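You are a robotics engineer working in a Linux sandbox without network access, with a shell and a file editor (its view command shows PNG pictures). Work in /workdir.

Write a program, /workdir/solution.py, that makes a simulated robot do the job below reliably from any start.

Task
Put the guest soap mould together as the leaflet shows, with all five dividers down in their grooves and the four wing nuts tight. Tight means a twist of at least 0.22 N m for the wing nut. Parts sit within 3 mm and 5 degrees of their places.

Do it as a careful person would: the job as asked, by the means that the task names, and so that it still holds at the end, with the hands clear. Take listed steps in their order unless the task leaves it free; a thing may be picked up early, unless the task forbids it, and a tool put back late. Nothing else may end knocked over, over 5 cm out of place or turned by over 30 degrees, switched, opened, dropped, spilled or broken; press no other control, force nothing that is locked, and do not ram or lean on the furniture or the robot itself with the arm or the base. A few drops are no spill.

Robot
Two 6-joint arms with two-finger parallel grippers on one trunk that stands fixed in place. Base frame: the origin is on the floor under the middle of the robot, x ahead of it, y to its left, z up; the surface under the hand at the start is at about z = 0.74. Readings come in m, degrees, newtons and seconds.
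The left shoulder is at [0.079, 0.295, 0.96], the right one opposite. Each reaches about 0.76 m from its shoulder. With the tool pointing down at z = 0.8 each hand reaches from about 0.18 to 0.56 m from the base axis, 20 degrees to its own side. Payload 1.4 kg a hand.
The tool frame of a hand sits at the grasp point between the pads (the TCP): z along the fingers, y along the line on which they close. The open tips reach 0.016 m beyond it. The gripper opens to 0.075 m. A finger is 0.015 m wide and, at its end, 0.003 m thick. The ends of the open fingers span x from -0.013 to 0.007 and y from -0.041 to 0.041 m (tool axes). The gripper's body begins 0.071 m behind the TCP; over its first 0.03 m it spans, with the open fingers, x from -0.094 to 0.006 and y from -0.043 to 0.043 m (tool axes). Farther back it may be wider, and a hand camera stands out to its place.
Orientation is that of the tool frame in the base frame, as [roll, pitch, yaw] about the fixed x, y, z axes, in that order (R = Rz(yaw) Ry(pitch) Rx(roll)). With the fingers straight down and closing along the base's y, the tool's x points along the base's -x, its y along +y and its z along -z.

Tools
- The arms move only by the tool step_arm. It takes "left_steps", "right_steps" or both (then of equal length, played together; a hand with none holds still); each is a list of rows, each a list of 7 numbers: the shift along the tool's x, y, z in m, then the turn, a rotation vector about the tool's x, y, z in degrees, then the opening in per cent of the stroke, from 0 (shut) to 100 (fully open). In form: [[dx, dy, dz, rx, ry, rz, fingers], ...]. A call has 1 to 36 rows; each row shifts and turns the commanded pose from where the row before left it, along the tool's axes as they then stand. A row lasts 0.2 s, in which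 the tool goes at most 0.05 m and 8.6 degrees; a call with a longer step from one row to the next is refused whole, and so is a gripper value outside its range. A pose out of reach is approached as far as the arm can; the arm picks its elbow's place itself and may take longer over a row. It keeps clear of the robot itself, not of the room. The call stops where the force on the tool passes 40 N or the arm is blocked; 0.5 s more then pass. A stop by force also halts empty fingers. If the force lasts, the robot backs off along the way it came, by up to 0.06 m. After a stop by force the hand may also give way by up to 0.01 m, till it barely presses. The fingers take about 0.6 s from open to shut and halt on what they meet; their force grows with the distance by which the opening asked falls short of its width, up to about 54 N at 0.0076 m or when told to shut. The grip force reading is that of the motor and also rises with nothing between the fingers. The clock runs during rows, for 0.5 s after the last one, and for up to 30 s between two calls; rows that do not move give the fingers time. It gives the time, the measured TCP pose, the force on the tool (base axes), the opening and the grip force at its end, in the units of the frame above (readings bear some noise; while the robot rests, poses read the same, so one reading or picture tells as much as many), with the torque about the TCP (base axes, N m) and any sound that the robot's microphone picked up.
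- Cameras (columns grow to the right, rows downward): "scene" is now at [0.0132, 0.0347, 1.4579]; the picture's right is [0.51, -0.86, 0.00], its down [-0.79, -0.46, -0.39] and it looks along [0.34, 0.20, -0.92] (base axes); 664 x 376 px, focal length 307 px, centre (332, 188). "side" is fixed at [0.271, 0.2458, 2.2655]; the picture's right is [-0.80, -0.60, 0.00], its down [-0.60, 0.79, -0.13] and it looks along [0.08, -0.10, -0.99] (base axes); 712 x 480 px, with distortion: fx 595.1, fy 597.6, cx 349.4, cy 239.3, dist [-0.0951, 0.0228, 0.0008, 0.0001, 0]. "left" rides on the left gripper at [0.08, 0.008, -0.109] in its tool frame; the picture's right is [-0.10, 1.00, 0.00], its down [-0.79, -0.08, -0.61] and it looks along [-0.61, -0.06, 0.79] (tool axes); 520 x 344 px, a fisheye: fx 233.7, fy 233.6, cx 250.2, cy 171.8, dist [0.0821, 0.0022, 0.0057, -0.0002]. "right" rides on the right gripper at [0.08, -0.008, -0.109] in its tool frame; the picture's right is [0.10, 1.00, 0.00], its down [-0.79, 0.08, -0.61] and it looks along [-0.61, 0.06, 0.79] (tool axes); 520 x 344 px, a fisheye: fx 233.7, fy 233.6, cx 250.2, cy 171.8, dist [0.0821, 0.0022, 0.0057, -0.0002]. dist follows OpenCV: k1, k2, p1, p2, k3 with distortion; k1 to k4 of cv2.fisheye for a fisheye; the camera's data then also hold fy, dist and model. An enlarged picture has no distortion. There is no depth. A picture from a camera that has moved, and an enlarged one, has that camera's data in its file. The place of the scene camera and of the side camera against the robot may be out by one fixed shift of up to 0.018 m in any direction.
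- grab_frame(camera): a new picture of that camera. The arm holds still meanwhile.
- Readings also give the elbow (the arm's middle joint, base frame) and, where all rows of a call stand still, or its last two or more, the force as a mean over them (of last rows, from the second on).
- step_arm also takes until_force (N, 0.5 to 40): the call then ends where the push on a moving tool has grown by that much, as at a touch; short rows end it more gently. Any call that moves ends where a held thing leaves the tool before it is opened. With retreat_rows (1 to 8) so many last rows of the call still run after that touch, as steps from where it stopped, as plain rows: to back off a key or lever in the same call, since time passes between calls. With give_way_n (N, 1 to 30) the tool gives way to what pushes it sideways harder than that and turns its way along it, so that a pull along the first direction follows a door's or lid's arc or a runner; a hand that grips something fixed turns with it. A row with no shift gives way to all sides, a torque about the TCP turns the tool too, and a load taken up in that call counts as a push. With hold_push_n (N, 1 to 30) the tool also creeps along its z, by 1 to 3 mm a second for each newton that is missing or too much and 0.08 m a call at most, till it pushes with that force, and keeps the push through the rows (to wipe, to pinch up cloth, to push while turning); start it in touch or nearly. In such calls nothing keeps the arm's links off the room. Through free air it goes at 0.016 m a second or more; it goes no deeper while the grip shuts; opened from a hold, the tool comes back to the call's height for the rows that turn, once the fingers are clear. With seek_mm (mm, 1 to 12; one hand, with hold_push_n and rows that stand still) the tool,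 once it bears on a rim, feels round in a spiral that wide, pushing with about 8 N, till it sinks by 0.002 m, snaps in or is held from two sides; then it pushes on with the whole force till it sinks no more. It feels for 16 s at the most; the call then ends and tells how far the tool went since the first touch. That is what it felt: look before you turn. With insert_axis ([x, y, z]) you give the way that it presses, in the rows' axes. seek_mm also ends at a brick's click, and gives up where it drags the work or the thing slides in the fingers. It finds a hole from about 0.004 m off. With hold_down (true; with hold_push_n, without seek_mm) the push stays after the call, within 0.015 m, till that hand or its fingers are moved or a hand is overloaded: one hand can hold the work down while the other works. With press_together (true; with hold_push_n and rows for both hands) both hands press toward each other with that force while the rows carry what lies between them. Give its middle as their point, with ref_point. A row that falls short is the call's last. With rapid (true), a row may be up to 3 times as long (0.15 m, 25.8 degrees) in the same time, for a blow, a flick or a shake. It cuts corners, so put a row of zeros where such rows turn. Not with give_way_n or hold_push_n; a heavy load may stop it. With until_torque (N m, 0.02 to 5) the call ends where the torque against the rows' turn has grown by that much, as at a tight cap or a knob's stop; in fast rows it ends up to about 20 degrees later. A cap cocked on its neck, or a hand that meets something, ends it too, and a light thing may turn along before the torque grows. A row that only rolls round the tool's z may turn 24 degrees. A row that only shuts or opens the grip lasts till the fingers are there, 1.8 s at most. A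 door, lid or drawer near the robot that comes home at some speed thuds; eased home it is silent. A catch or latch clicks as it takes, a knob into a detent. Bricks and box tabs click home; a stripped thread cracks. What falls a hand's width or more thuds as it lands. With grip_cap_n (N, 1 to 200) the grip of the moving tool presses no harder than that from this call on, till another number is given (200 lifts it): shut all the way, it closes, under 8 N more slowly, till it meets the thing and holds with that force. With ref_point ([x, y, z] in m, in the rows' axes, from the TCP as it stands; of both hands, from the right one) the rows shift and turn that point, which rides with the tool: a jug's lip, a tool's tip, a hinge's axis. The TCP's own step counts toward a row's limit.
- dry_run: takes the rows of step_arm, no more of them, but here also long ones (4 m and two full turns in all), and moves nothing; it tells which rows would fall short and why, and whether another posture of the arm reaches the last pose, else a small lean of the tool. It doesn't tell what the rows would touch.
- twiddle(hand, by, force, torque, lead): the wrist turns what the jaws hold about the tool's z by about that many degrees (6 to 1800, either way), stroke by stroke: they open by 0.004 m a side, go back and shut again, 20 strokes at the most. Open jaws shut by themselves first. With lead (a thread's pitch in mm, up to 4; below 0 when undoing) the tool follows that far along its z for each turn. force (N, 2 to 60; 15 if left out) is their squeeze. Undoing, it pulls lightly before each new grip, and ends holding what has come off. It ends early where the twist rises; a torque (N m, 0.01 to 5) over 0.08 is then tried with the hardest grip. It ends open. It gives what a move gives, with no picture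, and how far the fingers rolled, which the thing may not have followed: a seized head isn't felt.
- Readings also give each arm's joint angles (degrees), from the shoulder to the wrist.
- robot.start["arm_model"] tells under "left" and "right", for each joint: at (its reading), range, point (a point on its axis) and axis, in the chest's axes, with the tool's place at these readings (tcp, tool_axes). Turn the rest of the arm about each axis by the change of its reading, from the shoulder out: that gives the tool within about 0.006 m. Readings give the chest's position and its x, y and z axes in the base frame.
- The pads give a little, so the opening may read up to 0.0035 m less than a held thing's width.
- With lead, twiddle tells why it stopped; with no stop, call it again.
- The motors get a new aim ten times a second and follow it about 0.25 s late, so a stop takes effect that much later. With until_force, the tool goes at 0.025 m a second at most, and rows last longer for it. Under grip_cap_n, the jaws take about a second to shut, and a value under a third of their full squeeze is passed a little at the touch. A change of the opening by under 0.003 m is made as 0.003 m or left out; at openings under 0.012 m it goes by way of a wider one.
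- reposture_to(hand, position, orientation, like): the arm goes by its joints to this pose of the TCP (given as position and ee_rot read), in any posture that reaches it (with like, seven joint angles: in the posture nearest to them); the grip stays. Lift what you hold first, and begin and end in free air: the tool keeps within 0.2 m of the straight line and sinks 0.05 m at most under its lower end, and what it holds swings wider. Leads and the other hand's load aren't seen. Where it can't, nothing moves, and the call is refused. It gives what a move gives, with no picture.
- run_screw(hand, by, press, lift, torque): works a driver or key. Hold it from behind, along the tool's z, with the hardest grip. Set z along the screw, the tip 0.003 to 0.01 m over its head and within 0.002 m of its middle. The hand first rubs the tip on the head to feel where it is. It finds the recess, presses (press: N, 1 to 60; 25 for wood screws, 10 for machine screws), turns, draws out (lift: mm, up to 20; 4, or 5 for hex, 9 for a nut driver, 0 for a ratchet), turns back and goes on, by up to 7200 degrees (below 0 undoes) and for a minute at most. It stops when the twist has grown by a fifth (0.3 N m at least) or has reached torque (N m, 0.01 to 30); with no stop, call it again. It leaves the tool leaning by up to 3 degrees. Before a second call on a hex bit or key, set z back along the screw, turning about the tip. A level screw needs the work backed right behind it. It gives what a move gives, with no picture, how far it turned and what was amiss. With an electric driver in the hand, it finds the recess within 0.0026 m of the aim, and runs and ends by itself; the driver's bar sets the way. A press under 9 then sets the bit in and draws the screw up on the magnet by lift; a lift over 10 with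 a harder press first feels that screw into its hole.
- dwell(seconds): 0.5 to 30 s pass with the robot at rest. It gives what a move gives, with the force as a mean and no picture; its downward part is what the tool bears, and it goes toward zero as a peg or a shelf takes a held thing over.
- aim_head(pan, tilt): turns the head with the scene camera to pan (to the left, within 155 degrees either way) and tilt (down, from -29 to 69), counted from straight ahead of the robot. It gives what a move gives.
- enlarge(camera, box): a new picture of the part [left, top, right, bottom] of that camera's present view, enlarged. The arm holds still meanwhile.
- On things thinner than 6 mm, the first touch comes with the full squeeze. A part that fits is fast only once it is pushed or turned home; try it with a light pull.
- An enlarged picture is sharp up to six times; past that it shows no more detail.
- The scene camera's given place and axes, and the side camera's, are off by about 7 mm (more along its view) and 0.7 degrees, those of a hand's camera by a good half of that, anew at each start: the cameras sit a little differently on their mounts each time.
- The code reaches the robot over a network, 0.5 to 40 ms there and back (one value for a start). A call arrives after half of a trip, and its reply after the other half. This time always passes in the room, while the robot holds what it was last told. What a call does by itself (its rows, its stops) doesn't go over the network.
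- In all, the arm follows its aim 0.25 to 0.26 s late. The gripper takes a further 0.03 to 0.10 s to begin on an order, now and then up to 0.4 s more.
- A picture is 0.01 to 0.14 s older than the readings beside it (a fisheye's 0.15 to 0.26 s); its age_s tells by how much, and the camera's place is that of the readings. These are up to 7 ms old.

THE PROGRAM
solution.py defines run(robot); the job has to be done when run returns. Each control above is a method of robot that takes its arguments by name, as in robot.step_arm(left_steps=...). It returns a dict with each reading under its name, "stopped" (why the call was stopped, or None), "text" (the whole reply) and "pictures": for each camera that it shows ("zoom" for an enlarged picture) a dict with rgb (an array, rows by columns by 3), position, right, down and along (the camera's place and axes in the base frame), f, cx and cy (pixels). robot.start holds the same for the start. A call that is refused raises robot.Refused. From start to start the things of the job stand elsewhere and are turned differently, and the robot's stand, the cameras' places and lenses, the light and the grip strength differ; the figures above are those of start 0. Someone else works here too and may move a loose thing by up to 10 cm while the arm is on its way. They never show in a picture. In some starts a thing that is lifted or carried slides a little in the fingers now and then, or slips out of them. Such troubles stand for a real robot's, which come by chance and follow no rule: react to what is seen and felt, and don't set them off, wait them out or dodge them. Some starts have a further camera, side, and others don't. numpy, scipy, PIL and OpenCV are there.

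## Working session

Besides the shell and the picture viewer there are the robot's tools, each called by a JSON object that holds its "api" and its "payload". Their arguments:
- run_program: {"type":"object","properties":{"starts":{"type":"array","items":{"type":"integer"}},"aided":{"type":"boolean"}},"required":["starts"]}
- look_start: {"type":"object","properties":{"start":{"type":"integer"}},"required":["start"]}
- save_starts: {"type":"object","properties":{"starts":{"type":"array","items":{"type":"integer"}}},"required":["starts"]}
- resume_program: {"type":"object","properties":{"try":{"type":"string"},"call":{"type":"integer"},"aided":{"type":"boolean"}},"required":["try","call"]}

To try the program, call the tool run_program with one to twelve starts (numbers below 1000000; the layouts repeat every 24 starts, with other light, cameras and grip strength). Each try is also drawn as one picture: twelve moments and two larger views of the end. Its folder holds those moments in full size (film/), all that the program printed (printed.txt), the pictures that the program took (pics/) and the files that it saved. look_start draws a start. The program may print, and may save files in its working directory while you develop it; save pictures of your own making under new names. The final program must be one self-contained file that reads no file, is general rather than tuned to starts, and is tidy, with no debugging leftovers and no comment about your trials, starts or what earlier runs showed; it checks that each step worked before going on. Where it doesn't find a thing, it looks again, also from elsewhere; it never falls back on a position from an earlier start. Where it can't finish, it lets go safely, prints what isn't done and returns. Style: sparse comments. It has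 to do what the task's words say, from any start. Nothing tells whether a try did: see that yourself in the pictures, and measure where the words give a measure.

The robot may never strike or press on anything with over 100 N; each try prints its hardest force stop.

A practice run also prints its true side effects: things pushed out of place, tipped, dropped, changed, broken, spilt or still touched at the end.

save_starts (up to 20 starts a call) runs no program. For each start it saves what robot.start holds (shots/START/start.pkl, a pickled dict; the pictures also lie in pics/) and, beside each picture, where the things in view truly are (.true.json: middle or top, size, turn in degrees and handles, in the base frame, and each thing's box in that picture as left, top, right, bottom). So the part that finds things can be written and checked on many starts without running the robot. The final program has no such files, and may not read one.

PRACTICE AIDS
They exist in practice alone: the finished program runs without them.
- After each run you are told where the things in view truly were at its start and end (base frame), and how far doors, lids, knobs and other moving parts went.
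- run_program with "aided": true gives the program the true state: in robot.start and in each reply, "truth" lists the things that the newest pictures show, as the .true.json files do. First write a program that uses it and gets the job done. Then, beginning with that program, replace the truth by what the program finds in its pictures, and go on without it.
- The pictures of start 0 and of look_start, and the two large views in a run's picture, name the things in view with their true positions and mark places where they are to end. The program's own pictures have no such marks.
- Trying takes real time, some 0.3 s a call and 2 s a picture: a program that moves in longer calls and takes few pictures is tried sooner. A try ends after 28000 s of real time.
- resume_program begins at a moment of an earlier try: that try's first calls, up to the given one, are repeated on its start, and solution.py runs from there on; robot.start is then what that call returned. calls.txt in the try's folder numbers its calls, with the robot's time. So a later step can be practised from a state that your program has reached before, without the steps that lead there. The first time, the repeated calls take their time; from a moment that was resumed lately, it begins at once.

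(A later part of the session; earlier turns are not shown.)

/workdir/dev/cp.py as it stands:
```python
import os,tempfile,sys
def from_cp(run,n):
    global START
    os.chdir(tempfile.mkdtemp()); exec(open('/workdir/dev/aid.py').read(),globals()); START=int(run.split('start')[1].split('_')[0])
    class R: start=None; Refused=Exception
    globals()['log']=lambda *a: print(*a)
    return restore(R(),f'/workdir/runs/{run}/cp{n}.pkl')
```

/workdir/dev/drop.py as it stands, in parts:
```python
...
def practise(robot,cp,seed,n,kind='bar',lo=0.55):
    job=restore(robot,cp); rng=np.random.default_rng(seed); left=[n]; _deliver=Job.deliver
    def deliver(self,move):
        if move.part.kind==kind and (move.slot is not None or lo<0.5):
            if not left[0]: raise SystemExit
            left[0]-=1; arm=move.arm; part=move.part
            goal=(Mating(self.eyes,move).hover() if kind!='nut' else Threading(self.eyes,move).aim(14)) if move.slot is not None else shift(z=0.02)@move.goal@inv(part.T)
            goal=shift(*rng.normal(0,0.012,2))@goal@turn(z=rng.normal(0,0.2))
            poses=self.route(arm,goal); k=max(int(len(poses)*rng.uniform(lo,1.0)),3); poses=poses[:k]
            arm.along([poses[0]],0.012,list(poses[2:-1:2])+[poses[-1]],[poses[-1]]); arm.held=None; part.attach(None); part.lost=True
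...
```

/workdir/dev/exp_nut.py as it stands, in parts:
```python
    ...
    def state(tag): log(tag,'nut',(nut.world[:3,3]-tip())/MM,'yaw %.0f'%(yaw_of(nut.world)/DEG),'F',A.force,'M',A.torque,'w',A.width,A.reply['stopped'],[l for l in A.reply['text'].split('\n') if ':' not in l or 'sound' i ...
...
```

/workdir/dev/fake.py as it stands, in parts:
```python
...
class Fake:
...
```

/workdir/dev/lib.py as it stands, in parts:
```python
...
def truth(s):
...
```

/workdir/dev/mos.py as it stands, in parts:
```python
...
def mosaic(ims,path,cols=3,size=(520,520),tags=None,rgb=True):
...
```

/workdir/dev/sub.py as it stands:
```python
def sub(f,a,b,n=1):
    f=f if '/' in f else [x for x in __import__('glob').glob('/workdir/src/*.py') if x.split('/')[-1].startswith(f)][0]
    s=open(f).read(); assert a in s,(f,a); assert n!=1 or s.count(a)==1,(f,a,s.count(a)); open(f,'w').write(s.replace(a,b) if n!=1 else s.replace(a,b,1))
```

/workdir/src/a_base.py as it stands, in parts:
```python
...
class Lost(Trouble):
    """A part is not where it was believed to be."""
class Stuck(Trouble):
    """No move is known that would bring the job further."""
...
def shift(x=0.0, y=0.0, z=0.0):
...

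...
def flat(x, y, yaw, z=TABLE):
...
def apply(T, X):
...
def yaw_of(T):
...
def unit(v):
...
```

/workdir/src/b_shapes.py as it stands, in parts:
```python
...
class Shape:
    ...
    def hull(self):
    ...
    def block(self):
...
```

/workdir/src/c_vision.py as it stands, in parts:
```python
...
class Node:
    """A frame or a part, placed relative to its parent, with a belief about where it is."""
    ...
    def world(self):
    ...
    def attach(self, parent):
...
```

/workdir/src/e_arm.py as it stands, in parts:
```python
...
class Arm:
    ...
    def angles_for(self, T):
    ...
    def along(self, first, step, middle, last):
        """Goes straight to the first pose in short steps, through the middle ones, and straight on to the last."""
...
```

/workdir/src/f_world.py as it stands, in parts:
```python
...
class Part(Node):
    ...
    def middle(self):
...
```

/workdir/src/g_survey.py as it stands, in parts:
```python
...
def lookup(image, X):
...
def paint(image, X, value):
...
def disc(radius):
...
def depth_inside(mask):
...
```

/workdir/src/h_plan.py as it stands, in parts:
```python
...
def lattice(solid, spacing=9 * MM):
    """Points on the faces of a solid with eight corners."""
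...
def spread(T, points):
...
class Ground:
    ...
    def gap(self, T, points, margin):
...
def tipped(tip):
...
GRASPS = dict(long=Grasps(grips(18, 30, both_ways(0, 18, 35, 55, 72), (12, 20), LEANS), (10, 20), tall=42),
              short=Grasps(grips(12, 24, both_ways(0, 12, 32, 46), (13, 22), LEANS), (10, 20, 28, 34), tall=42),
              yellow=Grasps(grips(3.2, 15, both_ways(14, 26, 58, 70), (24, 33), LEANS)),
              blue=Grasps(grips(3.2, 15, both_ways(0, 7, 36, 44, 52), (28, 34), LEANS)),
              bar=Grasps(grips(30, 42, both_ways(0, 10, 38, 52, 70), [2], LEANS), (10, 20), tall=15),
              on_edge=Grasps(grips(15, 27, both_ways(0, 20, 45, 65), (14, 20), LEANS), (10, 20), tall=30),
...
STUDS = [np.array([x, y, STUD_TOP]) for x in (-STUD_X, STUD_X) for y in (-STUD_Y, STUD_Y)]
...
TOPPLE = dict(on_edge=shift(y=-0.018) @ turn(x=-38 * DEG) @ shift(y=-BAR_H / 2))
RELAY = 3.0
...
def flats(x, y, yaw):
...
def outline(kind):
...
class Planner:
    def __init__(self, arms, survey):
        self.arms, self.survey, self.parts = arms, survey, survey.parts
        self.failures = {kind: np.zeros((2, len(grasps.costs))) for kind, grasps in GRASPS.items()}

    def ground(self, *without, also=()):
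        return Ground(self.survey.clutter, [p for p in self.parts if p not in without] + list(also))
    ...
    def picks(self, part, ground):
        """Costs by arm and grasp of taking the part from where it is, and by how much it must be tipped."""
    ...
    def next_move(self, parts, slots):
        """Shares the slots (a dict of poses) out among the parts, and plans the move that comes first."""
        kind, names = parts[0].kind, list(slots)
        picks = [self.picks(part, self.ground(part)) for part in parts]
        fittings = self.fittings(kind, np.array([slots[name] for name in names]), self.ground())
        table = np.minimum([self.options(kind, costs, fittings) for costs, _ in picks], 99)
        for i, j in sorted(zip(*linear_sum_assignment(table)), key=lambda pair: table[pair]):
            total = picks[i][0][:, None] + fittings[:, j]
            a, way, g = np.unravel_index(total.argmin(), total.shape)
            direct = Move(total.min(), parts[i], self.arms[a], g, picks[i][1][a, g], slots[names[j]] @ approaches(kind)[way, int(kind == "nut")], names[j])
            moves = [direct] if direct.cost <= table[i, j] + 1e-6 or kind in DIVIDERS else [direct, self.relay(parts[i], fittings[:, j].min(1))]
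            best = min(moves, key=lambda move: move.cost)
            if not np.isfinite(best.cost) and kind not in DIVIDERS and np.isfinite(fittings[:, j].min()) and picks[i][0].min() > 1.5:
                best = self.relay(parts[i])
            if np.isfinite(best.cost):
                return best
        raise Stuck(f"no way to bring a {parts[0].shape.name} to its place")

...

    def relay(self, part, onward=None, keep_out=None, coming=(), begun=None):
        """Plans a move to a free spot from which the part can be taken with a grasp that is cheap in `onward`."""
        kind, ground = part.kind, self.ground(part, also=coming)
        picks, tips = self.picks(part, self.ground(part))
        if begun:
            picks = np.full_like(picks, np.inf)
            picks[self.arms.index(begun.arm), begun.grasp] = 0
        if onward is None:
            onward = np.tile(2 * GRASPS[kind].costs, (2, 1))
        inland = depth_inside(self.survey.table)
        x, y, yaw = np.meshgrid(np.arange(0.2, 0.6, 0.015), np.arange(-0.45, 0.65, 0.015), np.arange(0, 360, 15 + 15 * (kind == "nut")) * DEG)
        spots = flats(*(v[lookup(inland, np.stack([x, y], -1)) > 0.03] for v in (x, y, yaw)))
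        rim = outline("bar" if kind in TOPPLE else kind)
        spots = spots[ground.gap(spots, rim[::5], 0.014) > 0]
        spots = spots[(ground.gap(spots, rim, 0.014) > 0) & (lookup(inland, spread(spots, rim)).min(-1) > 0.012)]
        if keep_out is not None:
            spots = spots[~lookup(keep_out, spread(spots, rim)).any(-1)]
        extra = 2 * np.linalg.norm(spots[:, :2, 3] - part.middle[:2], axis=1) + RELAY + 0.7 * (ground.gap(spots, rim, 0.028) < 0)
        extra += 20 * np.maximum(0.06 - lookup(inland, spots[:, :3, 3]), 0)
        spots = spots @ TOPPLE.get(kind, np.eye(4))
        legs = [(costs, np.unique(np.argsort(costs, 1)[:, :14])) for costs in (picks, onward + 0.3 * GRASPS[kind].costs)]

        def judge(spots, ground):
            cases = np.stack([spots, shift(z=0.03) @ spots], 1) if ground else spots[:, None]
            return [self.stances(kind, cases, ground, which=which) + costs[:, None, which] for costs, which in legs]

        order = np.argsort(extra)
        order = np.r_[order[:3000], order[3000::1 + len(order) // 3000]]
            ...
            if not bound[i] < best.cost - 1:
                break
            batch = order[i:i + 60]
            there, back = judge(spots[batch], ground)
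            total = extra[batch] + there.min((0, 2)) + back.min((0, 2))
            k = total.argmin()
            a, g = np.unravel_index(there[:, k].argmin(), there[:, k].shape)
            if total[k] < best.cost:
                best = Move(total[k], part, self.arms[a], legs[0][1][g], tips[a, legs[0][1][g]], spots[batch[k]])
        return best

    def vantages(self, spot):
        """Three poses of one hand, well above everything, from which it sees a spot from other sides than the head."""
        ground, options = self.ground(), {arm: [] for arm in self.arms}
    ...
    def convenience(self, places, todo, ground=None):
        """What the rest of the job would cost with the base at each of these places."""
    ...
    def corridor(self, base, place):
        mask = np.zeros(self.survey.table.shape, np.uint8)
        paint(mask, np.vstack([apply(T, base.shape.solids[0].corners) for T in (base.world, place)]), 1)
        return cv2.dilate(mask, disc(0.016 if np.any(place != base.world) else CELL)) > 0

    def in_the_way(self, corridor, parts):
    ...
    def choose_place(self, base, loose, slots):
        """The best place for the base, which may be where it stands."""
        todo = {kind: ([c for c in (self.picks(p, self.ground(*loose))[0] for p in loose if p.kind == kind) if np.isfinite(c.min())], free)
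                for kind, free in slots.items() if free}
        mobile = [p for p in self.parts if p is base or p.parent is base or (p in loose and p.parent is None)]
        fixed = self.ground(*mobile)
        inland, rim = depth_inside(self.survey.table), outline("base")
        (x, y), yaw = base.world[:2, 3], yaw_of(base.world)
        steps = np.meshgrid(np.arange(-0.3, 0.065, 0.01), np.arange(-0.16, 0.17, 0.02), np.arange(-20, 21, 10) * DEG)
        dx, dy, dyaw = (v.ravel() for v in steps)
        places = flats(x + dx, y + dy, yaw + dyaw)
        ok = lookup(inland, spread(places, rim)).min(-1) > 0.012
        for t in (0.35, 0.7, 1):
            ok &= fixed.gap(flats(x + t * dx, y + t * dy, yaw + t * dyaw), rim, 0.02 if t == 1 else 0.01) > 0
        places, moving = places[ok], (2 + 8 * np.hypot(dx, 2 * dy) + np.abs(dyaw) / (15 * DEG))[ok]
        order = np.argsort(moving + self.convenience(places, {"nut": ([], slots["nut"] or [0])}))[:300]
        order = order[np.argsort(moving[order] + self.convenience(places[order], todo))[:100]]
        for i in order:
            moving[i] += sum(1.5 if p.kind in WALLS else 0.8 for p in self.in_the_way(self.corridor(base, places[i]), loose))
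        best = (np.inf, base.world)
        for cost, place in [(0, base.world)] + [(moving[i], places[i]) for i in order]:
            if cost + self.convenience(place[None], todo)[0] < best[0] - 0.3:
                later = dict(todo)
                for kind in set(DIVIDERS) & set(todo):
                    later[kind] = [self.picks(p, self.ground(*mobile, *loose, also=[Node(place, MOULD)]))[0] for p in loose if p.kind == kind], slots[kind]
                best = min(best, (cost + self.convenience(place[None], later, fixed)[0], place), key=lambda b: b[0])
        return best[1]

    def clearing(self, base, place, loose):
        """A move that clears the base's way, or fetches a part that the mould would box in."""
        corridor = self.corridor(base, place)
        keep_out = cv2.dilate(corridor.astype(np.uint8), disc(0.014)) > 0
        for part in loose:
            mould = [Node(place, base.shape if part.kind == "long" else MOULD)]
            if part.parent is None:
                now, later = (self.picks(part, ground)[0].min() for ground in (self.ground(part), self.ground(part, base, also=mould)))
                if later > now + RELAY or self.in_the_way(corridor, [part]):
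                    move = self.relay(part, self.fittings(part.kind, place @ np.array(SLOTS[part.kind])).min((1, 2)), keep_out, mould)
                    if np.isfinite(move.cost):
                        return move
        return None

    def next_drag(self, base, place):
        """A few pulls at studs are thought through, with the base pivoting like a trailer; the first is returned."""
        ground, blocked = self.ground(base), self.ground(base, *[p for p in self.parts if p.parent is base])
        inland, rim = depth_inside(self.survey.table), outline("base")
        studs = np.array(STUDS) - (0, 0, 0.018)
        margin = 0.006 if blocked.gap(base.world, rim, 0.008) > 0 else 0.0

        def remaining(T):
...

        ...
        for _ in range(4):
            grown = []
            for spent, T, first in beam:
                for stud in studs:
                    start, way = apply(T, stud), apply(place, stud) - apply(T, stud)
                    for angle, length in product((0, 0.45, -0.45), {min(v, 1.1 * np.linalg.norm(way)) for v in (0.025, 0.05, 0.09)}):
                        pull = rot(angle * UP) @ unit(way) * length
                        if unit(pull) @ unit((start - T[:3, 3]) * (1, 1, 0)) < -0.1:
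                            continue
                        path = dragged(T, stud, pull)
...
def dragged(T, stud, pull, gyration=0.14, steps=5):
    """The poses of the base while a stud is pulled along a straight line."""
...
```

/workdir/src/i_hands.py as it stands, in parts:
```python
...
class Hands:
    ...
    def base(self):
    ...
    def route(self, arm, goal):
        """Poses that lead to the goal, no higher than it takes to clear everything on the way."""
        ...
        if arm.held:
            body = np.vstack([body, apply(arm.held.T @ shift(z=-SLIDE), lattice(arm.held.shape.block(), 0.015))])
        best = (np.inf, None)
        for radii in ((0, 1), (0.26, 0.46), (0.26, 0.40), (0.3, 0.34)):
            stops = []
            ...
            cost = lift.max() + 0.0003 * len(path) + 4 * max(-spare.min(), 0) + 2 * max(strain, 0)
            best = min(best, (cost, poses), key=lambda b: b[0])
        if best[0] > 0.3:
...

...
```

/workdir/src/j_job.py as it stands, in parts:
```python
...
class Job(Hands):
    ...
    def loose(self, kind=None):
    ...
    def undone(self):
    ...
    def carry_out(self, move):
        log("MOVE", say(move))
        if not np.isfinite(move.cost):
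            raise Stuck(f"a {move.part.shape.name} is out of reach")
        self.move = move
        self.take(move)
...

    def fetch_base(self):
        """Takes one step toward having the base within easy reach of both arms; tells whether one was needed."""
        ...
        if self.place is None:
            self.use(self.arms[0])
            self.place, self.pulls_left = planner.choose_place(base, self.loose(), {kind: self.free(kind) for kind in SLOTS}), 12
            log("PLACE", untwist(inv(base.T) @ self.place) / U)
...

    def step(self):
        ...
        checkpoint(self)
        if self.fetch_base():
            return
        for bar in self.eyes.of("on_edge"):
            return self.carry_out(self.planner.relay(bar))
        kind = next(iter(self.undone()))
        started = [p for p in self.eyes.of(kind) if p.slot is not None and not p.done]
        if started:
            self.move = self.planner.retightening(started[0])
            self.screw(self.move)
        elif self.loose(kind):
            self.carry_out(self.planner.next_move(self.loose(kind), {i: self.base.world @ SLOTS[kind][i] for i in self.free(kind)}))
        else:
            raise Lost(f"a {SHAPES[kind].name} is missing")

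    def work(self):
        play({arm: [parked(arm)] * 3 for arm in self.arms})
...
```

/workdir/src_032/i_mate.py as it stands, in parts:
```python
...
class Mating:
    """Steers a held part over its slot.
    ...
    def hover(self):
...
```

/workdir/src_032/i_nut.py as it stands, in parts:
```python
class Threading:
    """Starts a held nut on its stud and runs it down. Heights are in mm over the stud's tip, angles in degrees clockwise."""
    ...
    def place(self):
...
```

{"api": "resume_program", "payload": {"try": "032_start39", "call": 494, "aided": true}}

```text
start 39: the program ran to its end; ended at 1264 s after 200 calls; force stops 0; side effects: gm bar0 is still touched; picture: runs/033_start39/film.png
truly, at the start (base frame, m): mould base middle [0.565, 0.134, 0.783], turned -180.0 degrees; long mould wall middle [0.617, 0.39, 0.761], turned 3.0 degrees; short mould wall middle [0.441, 0.465, 0.761], turned 74.0 degrees; clamp bar middle [0.338, 0.131, 0.747], turned 91.0 degrees; long mould wall middle [0.333, 0.432, 0.761], turned -75.0 degrees; short mould wall middle [0.586, 0.457, 0.761], turned -152.0 degrees; clamp bar middle [0.405, 0.255, 0.747], turned -91.0 degrees; long divider middle [0.551, -0.009, 0.771], turned -10.0 degrees; long divider middle [0.545, -0.043, 0.771], turned -10.0 degrees; short divider middle [0.539, -0.078, 0.771], turned -10.0 degrees; short divider middle [0.533, -0.112, 0.771], turned -10.0 degrees; short divider middle [0.527, -0.147, 0.771], turned -10.0 degrees; wing nut middle [0.402, -0.113, 0.749], turned 15.0 degrees; wing nut middle [0.324, -0.116, 0.749], turned 44.0 degrees; wing nut middle [0.355, -0.019, 0.749], turned 91.0 degrees; wing nut middle [0.328, 0.256, 0.749], turned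 76.0 degrees
truly, at the end (base frame, m): mould base middle [0.429, 0.171, 0.783], turned -179.0 degrees; long mould wall middle [0.43, 0.098, 0.781], turned 0.0 degrees; short mould wall middle [0.338, 0.17, 0.781], turned -89.0 degrees; clamp bar middle [0.391, 0.384, 0.766], turned 15.0 degrees; long mould wall middle [0.428, 0.244, 0.781], turned -180.0 degrees; short mould wall middle [0.52, 0.172, 0.781], turned 91.0 degrees; clamp bar middle [0.321, 0.171, 0.809], turned 91.0 degrees; long divider middle [0.43, 0.149, 0.785], turned 1.0 degrees; long divider middle [0.429, 0.192, 0.785], turned 1.0 degrees; short divider middle [0.473, 0.172, 0.785], turned -89.0 degrees; short divider middle [0.386, 0.171, 0.785], turned 91.0 degrees; short divider middle [0.429, 0.171, 0.785], turned 91.0 degrees; wing nut middle [0.402, -0.113, 0.749], turned 15.0 degrees; wing nut middle [0.324, -0.116, 0.749], turned 44.0 degrees; wing nut middle [0.355, -0.019, 0.749], turned 91.0 degrees; wing nut middle [0.316, -0.049, 0.749], turned 120.0 degrees
```

```bash
cd /workdir; grep -v "    try\|  \. \|reach \[" runs/033_start39/log.txt | cut -c1-220 | head -120
```

```text
 702  494 checkpoint
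 702  494 MOVE bar>1 l c0.2 dx0 l-10
 706  494   confirm bar 0.97/118 across 0.91/43
 709  494   confirm bar 0.95/123 across 0.87/54
 711  494 took bar [-0.3  -0.   -1.07  0.   -0.12 -0.  ] width 0.029 53.1
 716  494 DROP at [530.93 193.47 860.97]
 717  494 TROUBLE dropped on purpose
 728  494   review base 0.756155679110405
 728  494   review rack 0.7954545454545454
 729  494    find bar [0.62 0.18] 0.90 0.99 0.90
 731  494 STOCK [] [('bar', [0.621, 0.184]), ('nut', [0.313, -0.109]), ('nut', [0.344, -0.013]), ('nut', [0.306, -0.043]), ('nut', [0.391, -0.106])]
 731  494   truth []
 731  494 checkpoint
 732  494 MOVE bar RELAY l c5.3 dx38 l-42
 739  494   confirm bar 0.90/53 across 0.85/45
 741  494   confirm bar 0.90/65 across 0.79/45
 743  494 took bar [ 1.07 -0.   -0.24 -0.   -0.05 -0.  ] width 0.0292 53.1
 751  494   study [1. 0. 0.] across 0.96/76
 754  494 set down [-0.   -0.77  0.17 -0.19  0.   -0.25]
 755  494 checkpoint
 756  494 MOVE bar>1 l c0.2 dx0 l-10
 759  494   confirm bar 1.00/122 across 0.94/44
 761  494   confirm bar 0.98/127 across 0.90/56
 763  494 took bar [ 0.54  0.   -0.81  0.   -0.11 -0.  ] width 0.029 53.3
 767  494 DROP at [547.05 227.12 863.48]
 768  494 TROUBLE dropped on purpose
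 778  494   review base 0.7675544794188862
 778  494   review rack 0.8295454545454546
 778  494    find bar [0.57 0.28] 0.71 1.00 0.86
 780  494 STOCK ['bar'] [('nut', [0.312, -0.109]), ('nut', [0.344, -0.012]), ('nut', [0.305, -0.042]), ('nut', [0.391, -0.106])]
 800  494    carved 1988
 804  494 HUNTED bar [572.02 279.9  747.5 ] [0. 0. 1.] None
 811  494   truth []
 811  494 checkpoint
 811  494 MOVE bar>1 l c1.6 dx38 l-18
 817  494   confirm bar 0.93/138 across 0.98/79
 820  494   confirm bar 0.89/132 across 0.99/80
 822  494 took bar [ 0.13 -0.   -0.06 -0.   -0.03 -0.  ] width 0.029 52.9
 823  494 TROUBLE the way is blocked
 825  494 TROUBLE the way is blocked
 837  494   review base 0.7141713370696557
 837  494   review rack 0.875
 838  494 STOCK [] [('nut', [0.312, -0.11]), ('nut', [0.344, -0.013]), ('nut', [0.305, -0.043]), ('nut', [0.39, -0.107])]
 838  494   truth []
 844  494 DROP at [475.88 406.09 916.77]
 845  494 TROUBLE dropped on purpose
 850  494   review base 0.7392
 850  494   review rack 0.8863636363636364
 852  494    find bar [0.48 0.41] 0.98 0.95 1.00
 854  494 STOCK [] [('bar', [0.483, 0.411]), ('nut', [0.312, -0.11]), ('nut', [0.344, -0.013]), ('nut', [0.305, -0.044]), ('nut', [0.391, -0.108])]
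 854  494   truth []
 854  494 checkpoint
 854  494 MOVE bar>1 l c0.7 dx0 l-10
 859  494   confirm bar 0.87/106 across 0.94/44
 861  494   confirm bar 0.89/113 across 0.96/47
 863  494 took bar [-0.89 -0.    0.45 -0.   -0.1  -0.  ] width 0.029 52.9
 869  494 DROP at [426.07 244.21 841.43]
 870  494 TROUBLE dropped on purpose
 881  494   review base 0.71699604743083
 881  494   review rack 0.8579545454545454
 884  494 STOCK ['bar'] [('nut', [0.312, -0.11]), ('nut', [0.344, -0.015]), ('nut', [0.304, -0.044]), ('nut', [0.391, -0.108])]
 907  494    carved 1312
 912  494 HUNTED on_edge [444.9  250.12 817.57] [0.15 0.08 0.99] None
 920  494   truth []
 920  494 checkpoint
 921  494 MOVE on_edge RELAY l c3.3 dx0 l-10
 926  494   confirm on_edge 0.92/109 across 1.00/6
 929  494   confirm on_edge 0.86/108 across 1.00/17
 932  494 took on_edge [-0.14  0.    0.16 -0.    0.16 -0.  ] width 0.0142 53.0
 939  494   study [0. 0. 0.] across 0.24/7
 943  494 set down [ 0.72  0.74 -0.82 -0.   -0.09 -0.01]
 953  494   review base 0.7783132530120482
 953  494   review rack 0.8863636363636364
 954  494    find bar [0.44 0.35] 0.85 0.99 1.00
 955  494 STOCK [] [('bar', [0.436, 0.347]), ('nut', [0.312, -0.11]), ('nut', [0.343, -0.014]), ('nut', [0.304, -0.044]), ('nut', [0.39, -0.108])]
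 955  494   truth []
 955  494 checkpoint
 955  494 MOVE bar>1 l c0.6 dx0 l-10
 961  494   confirm bar 0.00/0 across 0.00/0
 961  494 TROUBLE the clamp bar is not where it was
 972  494   review base 0.7857142857142857
 972  494   review rack 0.8920454545454546
 973  494    find bar [0.38 0.39] 0.84 0.99 1.00
 974  494 STOCK [] [('bar', [0.382, 0.387]), ('nut', [0.312, -0.11]), ('nut', [0.344, -0.015]), ('nut', [0.304, -0.044]), ('nut', [0.391, -0.108])]
 974  494   truth []
 974  494 checkpoint
 974  494 MOVE bar>1 l c1.4 dx0 l-10
 980  494   confirm bar 1.00/133 across 1.00/55
 983  494   confirm bar 1.00/134 across 0.75/50
 985  494 took bar [ 0.67 -0.    0.21  0.    0.29  0.  ] width 0.029 52.5
 986  494 END
```

```bash
cd /workdir && sed -i 's/job=restore(robot,cp)/job=restore(Counted(robot),cp)/' dev/drop.py && cat > solution.py <<'EOF'
exec(open('/workdir/dev/drop.py').read())
def run(robot): practise(robot,'/workdir/runs/032_start39/cp494.pkl',2,10,lo=0.6)
EOF
```

```text
(no output)
```

{"api": "resume_program", "payload": {"try": "032_start39", "call": 494, "aided": true}}

```text
start 39: the program ran to its end; ended at 2306 s after 694 calls; force stops 0; side effects: gm bar0 is still touched; picture: runs/034_start39/film.png
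truly, at the start (base frame, m): mould base middle [0.565, 0.134, 0.783], turned -180.0 degrees; long mould wall middle [0.617, 0.39, 0.761], turned 3.0 degrees; short mould wall middle [0.441, 0.465, 0.761], turned 74.0 degrees; clamp bar middle [0.338, 0.131, 0.747], turned 91.0 degrees; long mould wall middle [0.333, 0.432, 0.761], turned -75.0 degrees; short mould wall middle [0.586, 0.457, 0.761], turned -152.0 degrees; clamp bar middle [0.405, 0.255, 0.747], turned -91.0 degrees; long divider middle [0.551, -0.009, 0.771], turned -10.0 degrees; long divider middle [0.545, -0.043, 0.771], turned -10.0 degrees; short divider middle [0.539, -0.078, 0.771], turned -10.0 degrees; short divider middle [0.533, -0.112, 0.771], turned -10.0 degrees; short divider middle [0.527, -0.147, 0.771], turned -10.0 degrees; wing nut middle [0.402, -0.113, 0.749], turned 15.0 degrees; wing nut middle [0.324, -0.116, 0.749], turned 44.0 degrees; wing nut middle [0.355, -0.019, 0.749], turned 91.0 degrees; wing nut middle [0.328, 0.256, 0.749], turned 76.0 degrees
truly, at the end (base frame, m): mould base middle [0.439, 0.2, 0.783], turned -174.0 degrees; long mould wall middle [0.446, 0.128, 0.781], turned 6.0 degrees; short mould wall middle [0.348, 0.19, 0.781], turned -85.0 degrees; clamp bar middle [0.553, 0.355, 0.761], turned 165.0 degrees; long mould wall middle [0.432, 0.272, 0.781], turned -174.0 degrees; short mould wall middle [0.529, 0.209, 0.781], turned 95.0 degrees; clamp bar middle [0.331, 0.189, 0.809], turned 96.0 degrees; long divider middle [0.441, 0.179, 0.785], turned 6.0 degrees; long divider middle [0.437, 0.221, 0.785], turned 6.0 degrees; short divider middle [0.482, 0.205, 0.785], turned -85.0 degrees; short divider middle [0.396, 0.196, 0.785], turned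 95.0 degrees; short divider middle [0.439, 0.2, 0.785], turned 95.0 degrees; wing nut middle [0.402, -0.113, 0.749], turned 15.0 degrees; wing nut middle [0.324, -0.116, 0.749], turned 44.0 degrees; wing nut middle [0.355, -0.019, 0.749], turned 91.0 degrees; wing nut middle [0.316, -0.049, 0.749], turned 120.0 degrees
```

```bash
cd /workdir; grep -v "    try\|  \. \|reach \[\|review\|checkpoint\|on purpose\|took\|study\|TRUE-m" runs/034_start39/log.txt | sed "s/, ('nut.*//" | cut -c1-200 | head -130
```

```text
   0  494 MOVE bar>1 l c0.2 dx0 l-10
   4  497   confirm bar 0.90/110 across 0.94/44
   7  500   confirm bar 0.94/116 across 0.94/44
  15  504 DROP at [395.46 237.5  847.5 ]
  29  518    find bar [0.4  0.32] 0.67 0.53 0.73
  33  518 STOCK ['bar'] [('nut', [0.313, -0.109])
  56  527    carved 2287
  60  527 HUNTED bar [387.9  292.11 788.52] [-0.49  0.17  0.86] [ 0.31 -0.66  1.13  1.77  0.07 30.   31.04]
  68  528   truth [([0.398, 0.288, 0.789], 111.0, 30, [0.739, 0.839]), ([0.321, 0.171, 0.809], 91.0, 0, [0.802, 0.817])]
  69  528 MOVE bar>1 l c0.2 dx0 l-10
  75  531   confirm bar 0.73/94 across 0.84/42
  79  534   confirm bar 0.88/115 across 0.86/55
  86  538 DROP at [485.77 231.58 850.49]
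 113  552    find bar [0.52 0.3 ] 0.68 0.67 0.73
 115  552 STOCK ['bar'] [('nut', [0.312, -0.11])
 148  561    carved 2228
 153  561 HUNTED bar [486.72 306.79 781.29] [-0.47  0.05  0.88] [-0.97 -2.13  2.79  6.49  0.75 26.   27.86]
 162  562   truth [([0.498, 0.305, 0.784], 90.0, 26, [0.74, 0.829]), ([0.321, 0.171, 0.809], 91.0, 0, [0.802, 0.817])]
 162  562 MOVE bar>1 l c0.2 dx0 l-10
 168  565   confirm bar 0.95/117 across 0.91/43
 170  568   confirm bar 0.95/118 across 0.96/45
 180  572 DROP at [427.2  234.63 844.09]
 191  586    find bar [0.43 0.32] 0.67 0.48 0.71
 192  586 STOCK ['bar'] [('nut', [0.312, -0.111])
 215  595    carved 2349
 222  595 HUNTED bar [416.36 288.08 788.88] [-0.5   0.13  0.85] [-0.09 -1.36  1.71  2.25  1.81 31.   31.35]
 231  596   truth [([0.427, 0.285, 0.79], -73.0, 31, [0.739, 0.842]), ([0.321, 0.171, 0.809], 91.0, 0, [0.802, 0.817])]
 231  596 MOVE bar>1 l c0.8 dx0 l0
 236  599   confirm bar 0.94/127 across 0.82/47
 239  602   confirm bar 0.93/127 across 0.81/47
 247  606 DROP at [478.29 180.91 862.83]
 262  620 STOCK ['bar'] [('nut', [0.311, -0.111])
 286  629    carved 2523
 292  629 HUNTED bar [469.   182.74 816.94] [0.   0.07 1.  ] [ 0.02  0.41  1.25  2.09 -0.17  0.    3.88]
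 306  631   truth [([0.48, 0.179, 0.818], -90.0, 0, [0.81, 0.825]), ([0.321, 0.171, 0.809], 91.0, 0, [0.802, 0.817])]
 306  631 MOVE bar>1 l c0.4 dx0 l-10
 313  634   confirm bar 0.77/95 across 1.00/47
 317  637   confirm bar 0.79/107 across 0.94/64
 325  641 DROP at [491.13 181.27 858.21]
 339  655    find bar [0.54 0.21] 0.49 0.86 0.38
 341  655 STOCK ['bar'] [('nut', [0.312, -0.11])
 370  664    carved 2850
 374  664 HUNTED bar [491.54 179.33 817.13] [0.   0.03 1.  ] [0.46 0.1  0.1  1.5  0.03 0.   1.83]
 383  665   truth [([0.502, 0.176, 0.817], -91.0, 0, [0.81, 0.825]), ([0.321, 0.171, 0.809], 91.0, 0, [0.802, 0.817])]
 384  665 TROUBLE no way to bring a clamp bar to its place
 392  675 STOCK [] [('bar', [0.491, 0.179])
 392  675   truth [([0.502, 0.176, 0.817], -91.0, 0, [0.81, 0.825]), ([0.321, 0.171, 0.809], 91.0, 0, [0.802, 0.817])]
 398  675 PLACE [-9.9  20.05 -0.39  0.06 -0.13 -0.  ]
 399  675 MOVE bar RELAY l c3.4 dx10 l-10
 411  678   confirm bar 0.84/114 across 0.87/60
 414  681   confirm bar 0.70/97 across 0.75/54
 430  691 set down [ 0.16  0.29  0.01  0.13 -0.09 -0.01]
 441  696   confirm base 0.88/424 across 0.89/54
 454  703 dragged [-0.45 23.27 -0.09] [-1.73 18.08 -0.17] width 0.005 force [ 0.7  -4.   -0.17]
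 465  708   confirm base 0.78/373 across 0.90/54
 465  708    base off model [-0.67 -2.64  0.01  0.02 -0.01  0.  ]
 468  708 base [ 11.17 -11.68   0.01   0.02  -0.01   2.9 ]
 471  708 MOVE bar>1 l c0.1 dx0 l-10
 480  711   confirm bar 0.99/123 across 1.00/47
 484  714   confirm bar 0.98/123 across 0.96/46
 491  718 DROP at [526.78 177.46 858.77]
 504  732    find bar [0.56 0.18] 0.87 0.99 0.50
 505  732 STOCK ['bar'] [('nut', [0.312, -0.11])
 529  741    carved 2813
 534  741 HUNTED bar [506.58 176.11 816.38] [0.   0.03 1.  ] [0.89 0.02 0.72 1.98 0.33 0.   2.  ]
 543  742   truth [([0.517, 0.172, 0.817], -88.0, 0, [0.81, 0.825]), ([0.322, 0.172, 0.809], 94.0, 0, [0.802, 0.817])]
 544  742 TROUBLE no way to bring a clamp bar to its place
 552  752 STOCK [] [('bar', [0.507, 0.176])
 552  752   truth [([0.517, 0.172, 0.817], -88.0, 0, [0.81, 0.825]), ([0.322, 0.172, 0.809], 94.0, 0, [0.802, 0.817])]
 559  752 PLACE [ 2.31 39.93  0.05  0.12  0.03  0.  ]
 560  752 MOVE bar RELAY l c3.3 dx10 l-10
 572  755   confirm bar 0.93/126 across 0.81/56
 577  758   confirm bar 0.79/108 across 0.73/51
 598  770 set down [ 0.06  0.38 -0.25 -0.15  0.   -0.  ]
 614  775   confirm base 0.75/367 across 0.93/56
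 631  781 dragged [ 0.07 43.57  0.1 ] [-3.91 30.79  0.89] width 0.0049 force [-4.22 -5.69 -1.31]
 645  786   confirm base 0.77/339 across 0.87/55
 645  786    base off model [ 1.32 -2.93  0.01  0.01 -0.01  1.04]
 660  789   confirm base 0.81/324 across 0.78/46
 669  794 dragged [10.33 11.52 -0.05] [2.65 4.8  0.36] width 0.005 force [-7.03 -3.26 -1.52]
 682  799   confirm base 0.76/321 across 0.90/56
 682  799    base off model [-1.19  0.99  0.01  0.02 -0.02 -0.37]
 691  802   confirm base 0.79/329 across 0.76/45
 699  807 dragged [ 8.78 11.74 -0.07] [ 1.44  4.87 -0.01] width 0.0052 force [-6.66 -3.55 -1.3 ]
 711  812   confirm base 0.78/340 across 0.90/57
 711  812    base off model [-0.15  0.15  0.01  0.01 -0.01 -0.29]
 711  812 MOVE bar>1 l c0.8 dx0 l-10
 717  815   confirm bar 0.99/123 across 0.98/46
 721  818   confirm bar 0.96/128 across 0.76/51
 728  822 DROP at [513.1  205.35 859.45]
 741  836    find bar [0.56 0.23] 0.79 1.00 0.37
 744  836 STOCK ['bar'] [('nut', [0.312, -0.11])
 770  845    carved 2443
 775  845 HUNTED bar [511.72 200.31 816.64] [-0.   -0.03  1.  ] [-0.22  0.09  0.51  1.71  0.09  0.    1.65]
 783  846   truth [([0.522, 0.196, 0.817], -78.0, 0, [0.81, 0.825]), ([0.328, 0.178, 0.809], 99.0, 0, [0.802, 0.817])]
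 784  846 TROUBLE no way to bring a clamp bar to its place
 792  856 STOCK [] [('bar', [0.512, 0.2])
 792  856   truth [([0.522, 0.196, 0.817], -78.0, 0, [0.81, 0.825]), ([0.328, 0.178, 0.809], 99.0, 0, [0.802, 0.817])]
 799  856 PLACE [ -6.9   21.27  -0.     0.07   0.07 -10.  ]
 800  856 MOVE bar RELAY l c3.4 dx10 l-10
 810  859   confirm bar 0.91/124 across 0.94/65
 814  862   confirm bar 0.88/121 across 0.94/66
 832  874 set down [-1.16  1.79  0.05  0.05  0.25  0.02]
 844  879   confirm base 0.85/362 across 0.85/52
 853  885 dragged [4.78 0.09 0.08] [ 2.82 -0.65  0.34] width 0.0053 force [-6.66  0.19 -0.73]
 865  890   confirm base 0.79/345 across 0.90/56
 865  890    base off model [-0.88  1.55  0.01  0.01 -0.01 -0.51]
 874  893   confirm base 0.86/368 across 0.87/52
 881  898 dragged [ 2.24  1.21 -0.06] [0.89 2.52 0.14] width 0.0052 force [-7.66 -1.34 -0.47]
 893  903   confirm base 0.80/346 across 0.87/53
 893  903    base off model [-0.52  0.27  0.01  0.01 -0.01 -0.03]
 902  906   confirm base 0.86/366 across 0.87/52
 908  911 dragged [ 1.87  0.8  -0.04] [0.98 1.86 0.07] width 0.0052 force [-7.09 -1.11 -0.47]
 919  916   confirm base 0.82/358 across 0.83/50
 919  916    base off model [-0.69 -0.73  0.01  0.02 -0.03 -0.13]
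 919  916 MOVE bar>1 l c0.8 dx0 l-10
 926  919   confirm bar 0.99/122 across 0.96/45
 929  922   confirm bar 0.96/126 across 0.83/53
 937  926 DROP at [509.   189.77 858.57]
 949  940    find bar [0.56 0.21] 0.61 0.75 0.51
 951  940 STOCK ['bar'] [('nut', [0.312, -0.11])
 973  949    carved 2760
 977  949 HUNTED bar [510.09 184.44 816.36] [-0.14  0.01  0.99] [-0.11  0.63  0.76  1.16  0.22  8.    7.94]
 985  950   truth [([0.521, 0.181, 0.817], -86.0, 8, [0.798, 0.836]), ([0.329, 0.181, 0.809], 98.0, 0, [0.802, 0.817])]
 985  950 MOVE bar>1 l c5.2 dx-70 l0
 991  953   confirm bar 0.79/63 across 1.00/29
 993  956   confirm bar 0.88/71 across 0.93/27
1001  960 DROP at [496.8  225.08 856.57]
1013  974    find bar [0.56 0.26] 0.46 0.19 0.60
1014  974    find bar [0.53 0.3 ] 0.40 0.17 0.50
```

```bash
cd /workdir && python3 - <<'EOF'
exec(open('/workdir/dev/sub.py').read())
sub('h_p','''np.array([slots[name] for name in names]), self.ground())''','''np.array([slots[name] for name in names]), self.ground(*[p for p in parts if p.propped]))''')
sub('h_p','''    def relay(self, part, onward=None, keep_out=None, coming=(), begun=None):
        """Plans a move to a free spot from which the part can be taken with a grasp that is cheap in `onward`."""
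        kind, ground = part.kind, self.ground(part, also=coming)
''','''    def spots(self, kind, ground, corridor, margin):
        """The free places on the table, and a cost for being near its edge or near other things."""
        inland, rim, step = depth_inside(self.survey.table), outline(kind), margin + MM
        x, y, yaw = np.meshgrid(np.arange(0.2, 0.62, step), np.arange(-0.55, 0.7, step), np.arange(0, 360, 15 + 15 * (kind == "nut")) * DEG)
        spots = flats(*(v[lookup(inland, np.stack([x, y], -1)) > 0.016 + margin] for v in (x, y, yaw)))
        spots = spots[ground.gap(spots, rim[::5], margin) > 0]
        spots = spots[(ground.gap(spots, rim, margin) > 0) & (lookup(inland, spread(spots, rim)).min(-1) > margin - CELL)]
        if corridor is not None:
            spots = spots[~lookup(cv2.dilate(corridor, disc(margin)), spread(spots, rim)).any(-1)]
        return spots, 0.7 * (ground.gap(spots, rim, 0.028) < 0) + 20 * np.maximum(0.06 - lookup(inland, spots[:, :3, 3]), 0)

    def relay(self, part, onward=None, corridor=None, coming=(), begun=None, margin=0.014):
        """Plans a move to a free spot from which the part can be taken with a grasp that is cheap in `onward`."""
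        kind, ground = part.kind, self.ground(part, also=coming)
''')
s=open('src/h_plan.py').read()
a=s.index("        inland = depth_inside(self.survey.table)\n        x, y, yaw"); b=s.index("        spots = spots @ TOPPLE")
s=s[:a]+'''        spots, extra = self.spots("bar" if kind in TOPPLE else kind, ground, corridor, margin)
        extra += 2 * np.linalg.norm(spots[:, :2, 3] - part.middle[:2], axis=1) + RELAY
'''+s[b:]
open('src/h_plan.py','w').write(s)
sub('h_p','''tips[a, legs[0][1][g]], spots[batch[k]])
        return best
''','''tips[a, legs[0][1][g]], spots[batch[k]])
        if best.arm is None and margin > 0.008 and np.isfinite(picks.min()):
            return self.relay(part, onward, corridor, coming, begun, 0.008)
        return best
''')
sub('h_p','''disc(0.016 if np.any(place != base.world) else CELL)) > 0''','''disc(0.016 if np.any(place != base.world) else CELL))''')
sub('h_p','''        keep_out = cv2.dilate(corridor.astype(np.uint8), disc(0.014)) > 0
''','')
sub('h_p','''.min((1, 2)), keep_out, mould)
                    if np.isfinite(move.cost):
                        return move
''','''.min((1, 2)), corridor, mould)
                    if np.isfinite(move.cost):
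                        return move
                    self.hemmed_in.add(part)
''')
sub('h_p','''for kind, grasps in GRASPS.items()}
''','''for kind, grasps in GRASPS.items()}
        self.hemmed_in = set()
''')
sub('h_p','''            moving[i] += sum(1.5 if p.kind in WALLS else 0.8 for p in self.in_the_way(self.corridor(base, places[i]), loose))
''','''            blocking = self.in_the_way(self.corridor(base, places[i]), loose)
            moving[i] += sum(5 if p in self.hemmed_in else 1.5 if p.kind in WALLS else 0.8 for p in blocking)
''')
sub('h_p','''                best = min(best, (cost + self.convenience(place[None], later, fixed)[0], place), key=lambda b: b[0])
''','''                cost += sum(min(self.picks(p, self.ground(*mobile, also=[Node(place, MOULD)]))[0].min(), 25) for p in boxed_in)
                best = min(best, (cost + self.convenience(place[None], later, fixed)[0], place), key=lambda b: b[0])
''')
sub('h_p','''        best = (np.inf, base.world)
        for cost, place in''','''        boxed_in = [p for p in loose if p.parent is None and not p.propped and not np.isfinite(self.picks(p, self.ground(p))[0].min())]
        best = (np.inf, base.world)
        for cost, place in''')
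sub('h_p','''                        if unit(pull) @ unit((start - T[:3, 3]) * (1, 1, 0)) < -0.1:
''','''                        if length < 0.01 or unit(pull) @ unit((start - T[:3, 3]) * (1, 1, 0)) < -0.1:
''')
sub('h_p','''        studs = np.array(STUDS) - (0, 0, 0.018)
''','''        studs = np.array(STUDS) - (0, 0, 0.018)
        bare = studs[lookup(ground.heights[0], apply(base.world, studs)) < TABLE + studs[:, 2]]
''')
sub('h_p','''                for stud in studs:
''','''                for stud in bare:
''')
sub('j_j','''            self.use(self.arms[0])
''','''            for arm in self.arms[::-1]:
                if arm not in self.calibrated:
                    self.use(arm)
''')
sub('j_j','''        if self.fetch_base():
            return
        for bar in self.eyes.of("on_edge"):
            return self.carry_out(self.planner.relay(bar))
        kind = next(iter(self.undone()))
        started = [p for p in self.eyes.of(kind) if p.slot is not None and not p.done]
        if started:
''','''        kind = next(iter(self.undone()))
        fallen = self.eyes.of("on_edge") + [p for p in self.loose() if p.propped]
        for part in fallen:
            move = self.planner.relay(part) if part.kind not in (kind, *DIVIDERS) else None
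            if move and np.isfinite(move.cost):
                return self.carry_out(move)
        if self.fetch_base():
            return
        started = [p for p in self.eyes.of(kind) if p.slot is not None and not p.done]
        if started:
''')
sub('j_j','''            self.carry_out(self.planner.next_move(self.loose(kind), {i''','''            parts = [p for p in fallen if p.kind == kind] or self.loose(kind)
            self.carry_out(self.planner.next_move(parts, {i''')
sub('j_j','''            raise Lost(f"a {SHAPES[kind].name} is missing")''','''            raise Stuck(f"a {SHAPES[kind].name} is not to be had")''')
sub('j_j','''        if not np.isfinite(move.cost):
            raise Stuck(f"a {move.part.shape.name} is out of reach")
''','')
sub('i_h','''        best = (np.inf, None)
        for radii in''','''        inland, best = depth_inside(self.survey.table), (np.inf, None)
        for radii in''')
sub('i_h','''            best = min(best, (cost, poses)''','''            cost += 0.002 * np.sum(lookup(inland, poses[:, :3, 3]) < 0.015) * bool(arm.held)
            best = min(best, (cost, poses)''')
EOF
cat > dev/t8.py <<'EOF'
exec(open('/workdir/dev/fake.py').read())
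def log(*a):
    if a[0] in('TROUBLE',): out.append(' '.join(str(v) for v in a))
def checkpoint(j): pass
def say(m):
    g=GRASPS[m.part.kind]; return '%s%s %s c%.1f dx%d l%d%s'%(m.part.kind,'>%d'%m.slot if m.slot is not None else ' RELAY',m.arm.hand[0],m.cost,g.along[m.grasp],g.lean[m.grasp],' tip%d/%d'%tuple(np.round(m.tip[::2]/DEG)) if m.tip is not None and m.tip.any() else '')
class Sim(Job):
    PATIENCE=3
    def use(s,a): pass
    def take_stock(s): pass
    def carry_out(s,m):
        p=m.part; arm=m.arm; g=GRASPS[p.kind].poses[m.grasp]; T=shift(z=0.02)@p.world@tipped(m.tip)@g; note=''
        arm.tool.T=T; arm.q=arm.angles_for(T); arm.held=p; p.parent=arm.tool; p.T=inv(g); arm.opening=0; arm.width=GRASPS[p.kind].thickness[m.grasp]
        goal=shift(z=0.02)@m.goal@g if m.slot is None else Threading(s.eyes,m).aim(14) if p.kind=='nut' else Mating(s.eyes,m).hover()
        try:
            P=s.route(arm,goal); void=np.sum(lookup(s.survey.table,P[:,:3,3])==0); note=' VOID%d'%void if void else ''
            if p.kind=='bar':
                mask=np.zeros_like(s.survey.table)
                for w in s.parts:
                    if w.kind in WALLS and w.parent is None: paint(mask,apply(w.world,w.shape.hull.corners),1)
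                over=lookup(mask,spread(P@p.T,lattice(p.shape.block(),0.008))).any(-1).mean(); note+=' OVER%.2f'%over if over else ''
        except Trouble as e: note=' BLOCKED'
        arm.held=None
        if m.cost>5 or m.slot is None or note: out.append(say(m)+note)
        p.parent=None; p.T=m.goal; p.slot=m.slot
        if m.slot is not None: p.attach(s.base); p.done=True
    def drag(s,a,stud,g,pull):
        s.base.T=dragged(s.base.T,stud,pull*0.92)[-1]@flat(*rng.normal(0,0.002,2),rng.normal(0,0.015),0); out.append('%s%.0f'%(a.hand[0].upper(),np.linalg.norm(pull)/MM)); return True
def play(*a,**k): pass
def setup(n):
    r=Fake(n%24); j=Sim(r); sv=j.survey; P,sv.clutter,sv.table=pickle.load(open(f'/workdir/data/found{n%24}.pkl','rb'))
    j.parts+=[Part(k,T) for k,T in P]
    for p in j.parts:
        if p.kind in DIVIDERS: p.attach(j.eyes.of('rack')[0])
    th=[t for t in truth(n) if t['name']=='mould base'][0]; off=np.r_[j.base.middle[:2]-th['centre'][:2],0]
    if n>=24:
        off+=np.r_[rng.normal(0,0.008,2),0]
        for p in j.loose():
            for k in range(20 if p.parent is None else 0):
                T=p.T@flat(*rng.normal(0,0.015,2),rng.normal(0,0.25),0); rim=outline(p.kind)
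                if j.planner.ground(p).gap(T,rim,0.024)>0 and lookup(depth_inside(sv.table),apply(T,rim)).min()>0.01 and T[0,3]<max(p.T[0,3],0.5): p.T=T; break
    for a in j.arms: a.calibration.state[17:20]=off
    return j
def picture(pl):
    h=np.clip((pl.ground().heights[0]-TABLE)/0.12,0,1)**0.5*255; return np.dstack([h,pl.survey.table*80+h*0.5,h*0])[::-1,::-1][120:460,60:600].astype(np.uint8)
out=[]
if __name__=='__main__' and len(sys.argv)>2:
  ims=[];N=list(map(int,sys.argv[2:]))
  for n in N:
    rng=np.random.default_rng(n); j=setup(n); out=[]; t0=time.time(); j.work()
    ims.append(picture(j.planner))
    print(n,'%.0fs'%(time.time()-t0),'FAILED' if j.undone() else '',np.r_[j.base.T[:2,3],yaw_of(j.base.T)/DEG],' | '.join(out),flush=True)
  mosaic(ims,f'/workdir/pics/{sys.argv[1]}.png',cols=4,size=(430,270),tags=N)
EOF
cat > dev/t16.py <<'EOF'
exec(open('/workdir/dev/cp.py').read())
job=from_cp('032_start41',97); t=time.time()
print(say(job.planner.clearing(job.base,job.place,job.loose())),time.time()-t)
EOF
python3 dev/t16.py; export OMP_NUM_THREADS=1 OPENBLAS_NUM_THREADS=1; (python3 dev/t8.py a $(seq 24 35) > /tmp/a.txt 2>&1 &  python3 dev/t8.py b $(seq 36 47) > /tmp/b.txt 2>&1; wait); cat /tmp/a.txt /tmp/b.txt | cut -c1-420
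```

```text
bar RELAY l c4.8 dx10 l-10 5.169104814529419
Traceback (most recent call last):
  File "/workdir/dev/t8.py", line 50, in <module>
    rng=np.random.default_rng(n); j=setup(n); out=[]; t0=time.time(); j.work()
                                                                      ~~~~~~^^
  File "/workdir/src/j_job.py", line 125, in work
    play({arm: [parked(arm)] * 3 for arm in self.arms})
                ~~~~~~^^^^^
  File "<string>", line 9, in parked
  File "/workdir/src/e_arm.py", line 68, in __init__
    self.chain = Chain(robot.start, hand)
                       ^^^^^^^^^^^
AttributeError: 'Arm' object has no attribute 'start'
Traceback (most recent call last):
  File "/workdir/dev/t8.py", line 50, in <module>
    rng=np.random.default_rng(n); j=setup(n); out=[]; t0=time.time(); j.work()
                                                                      ~~~~~~^^
  File "/workdir/src/j_job.py", line 125, in work
    play({arm: [parked(arm)] * 3 for arm in self.arms})
                ~~~~~~^^^^^
  File "<string>", line 9, in parked
  File "/workdir/src/e_arm.py", line 68, in __init__
    self.chain = Chain(robot.start, hand)
                       ^^^^^^^^^^^
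AttributeError: 'Arm' object has no attribute 'start'
```

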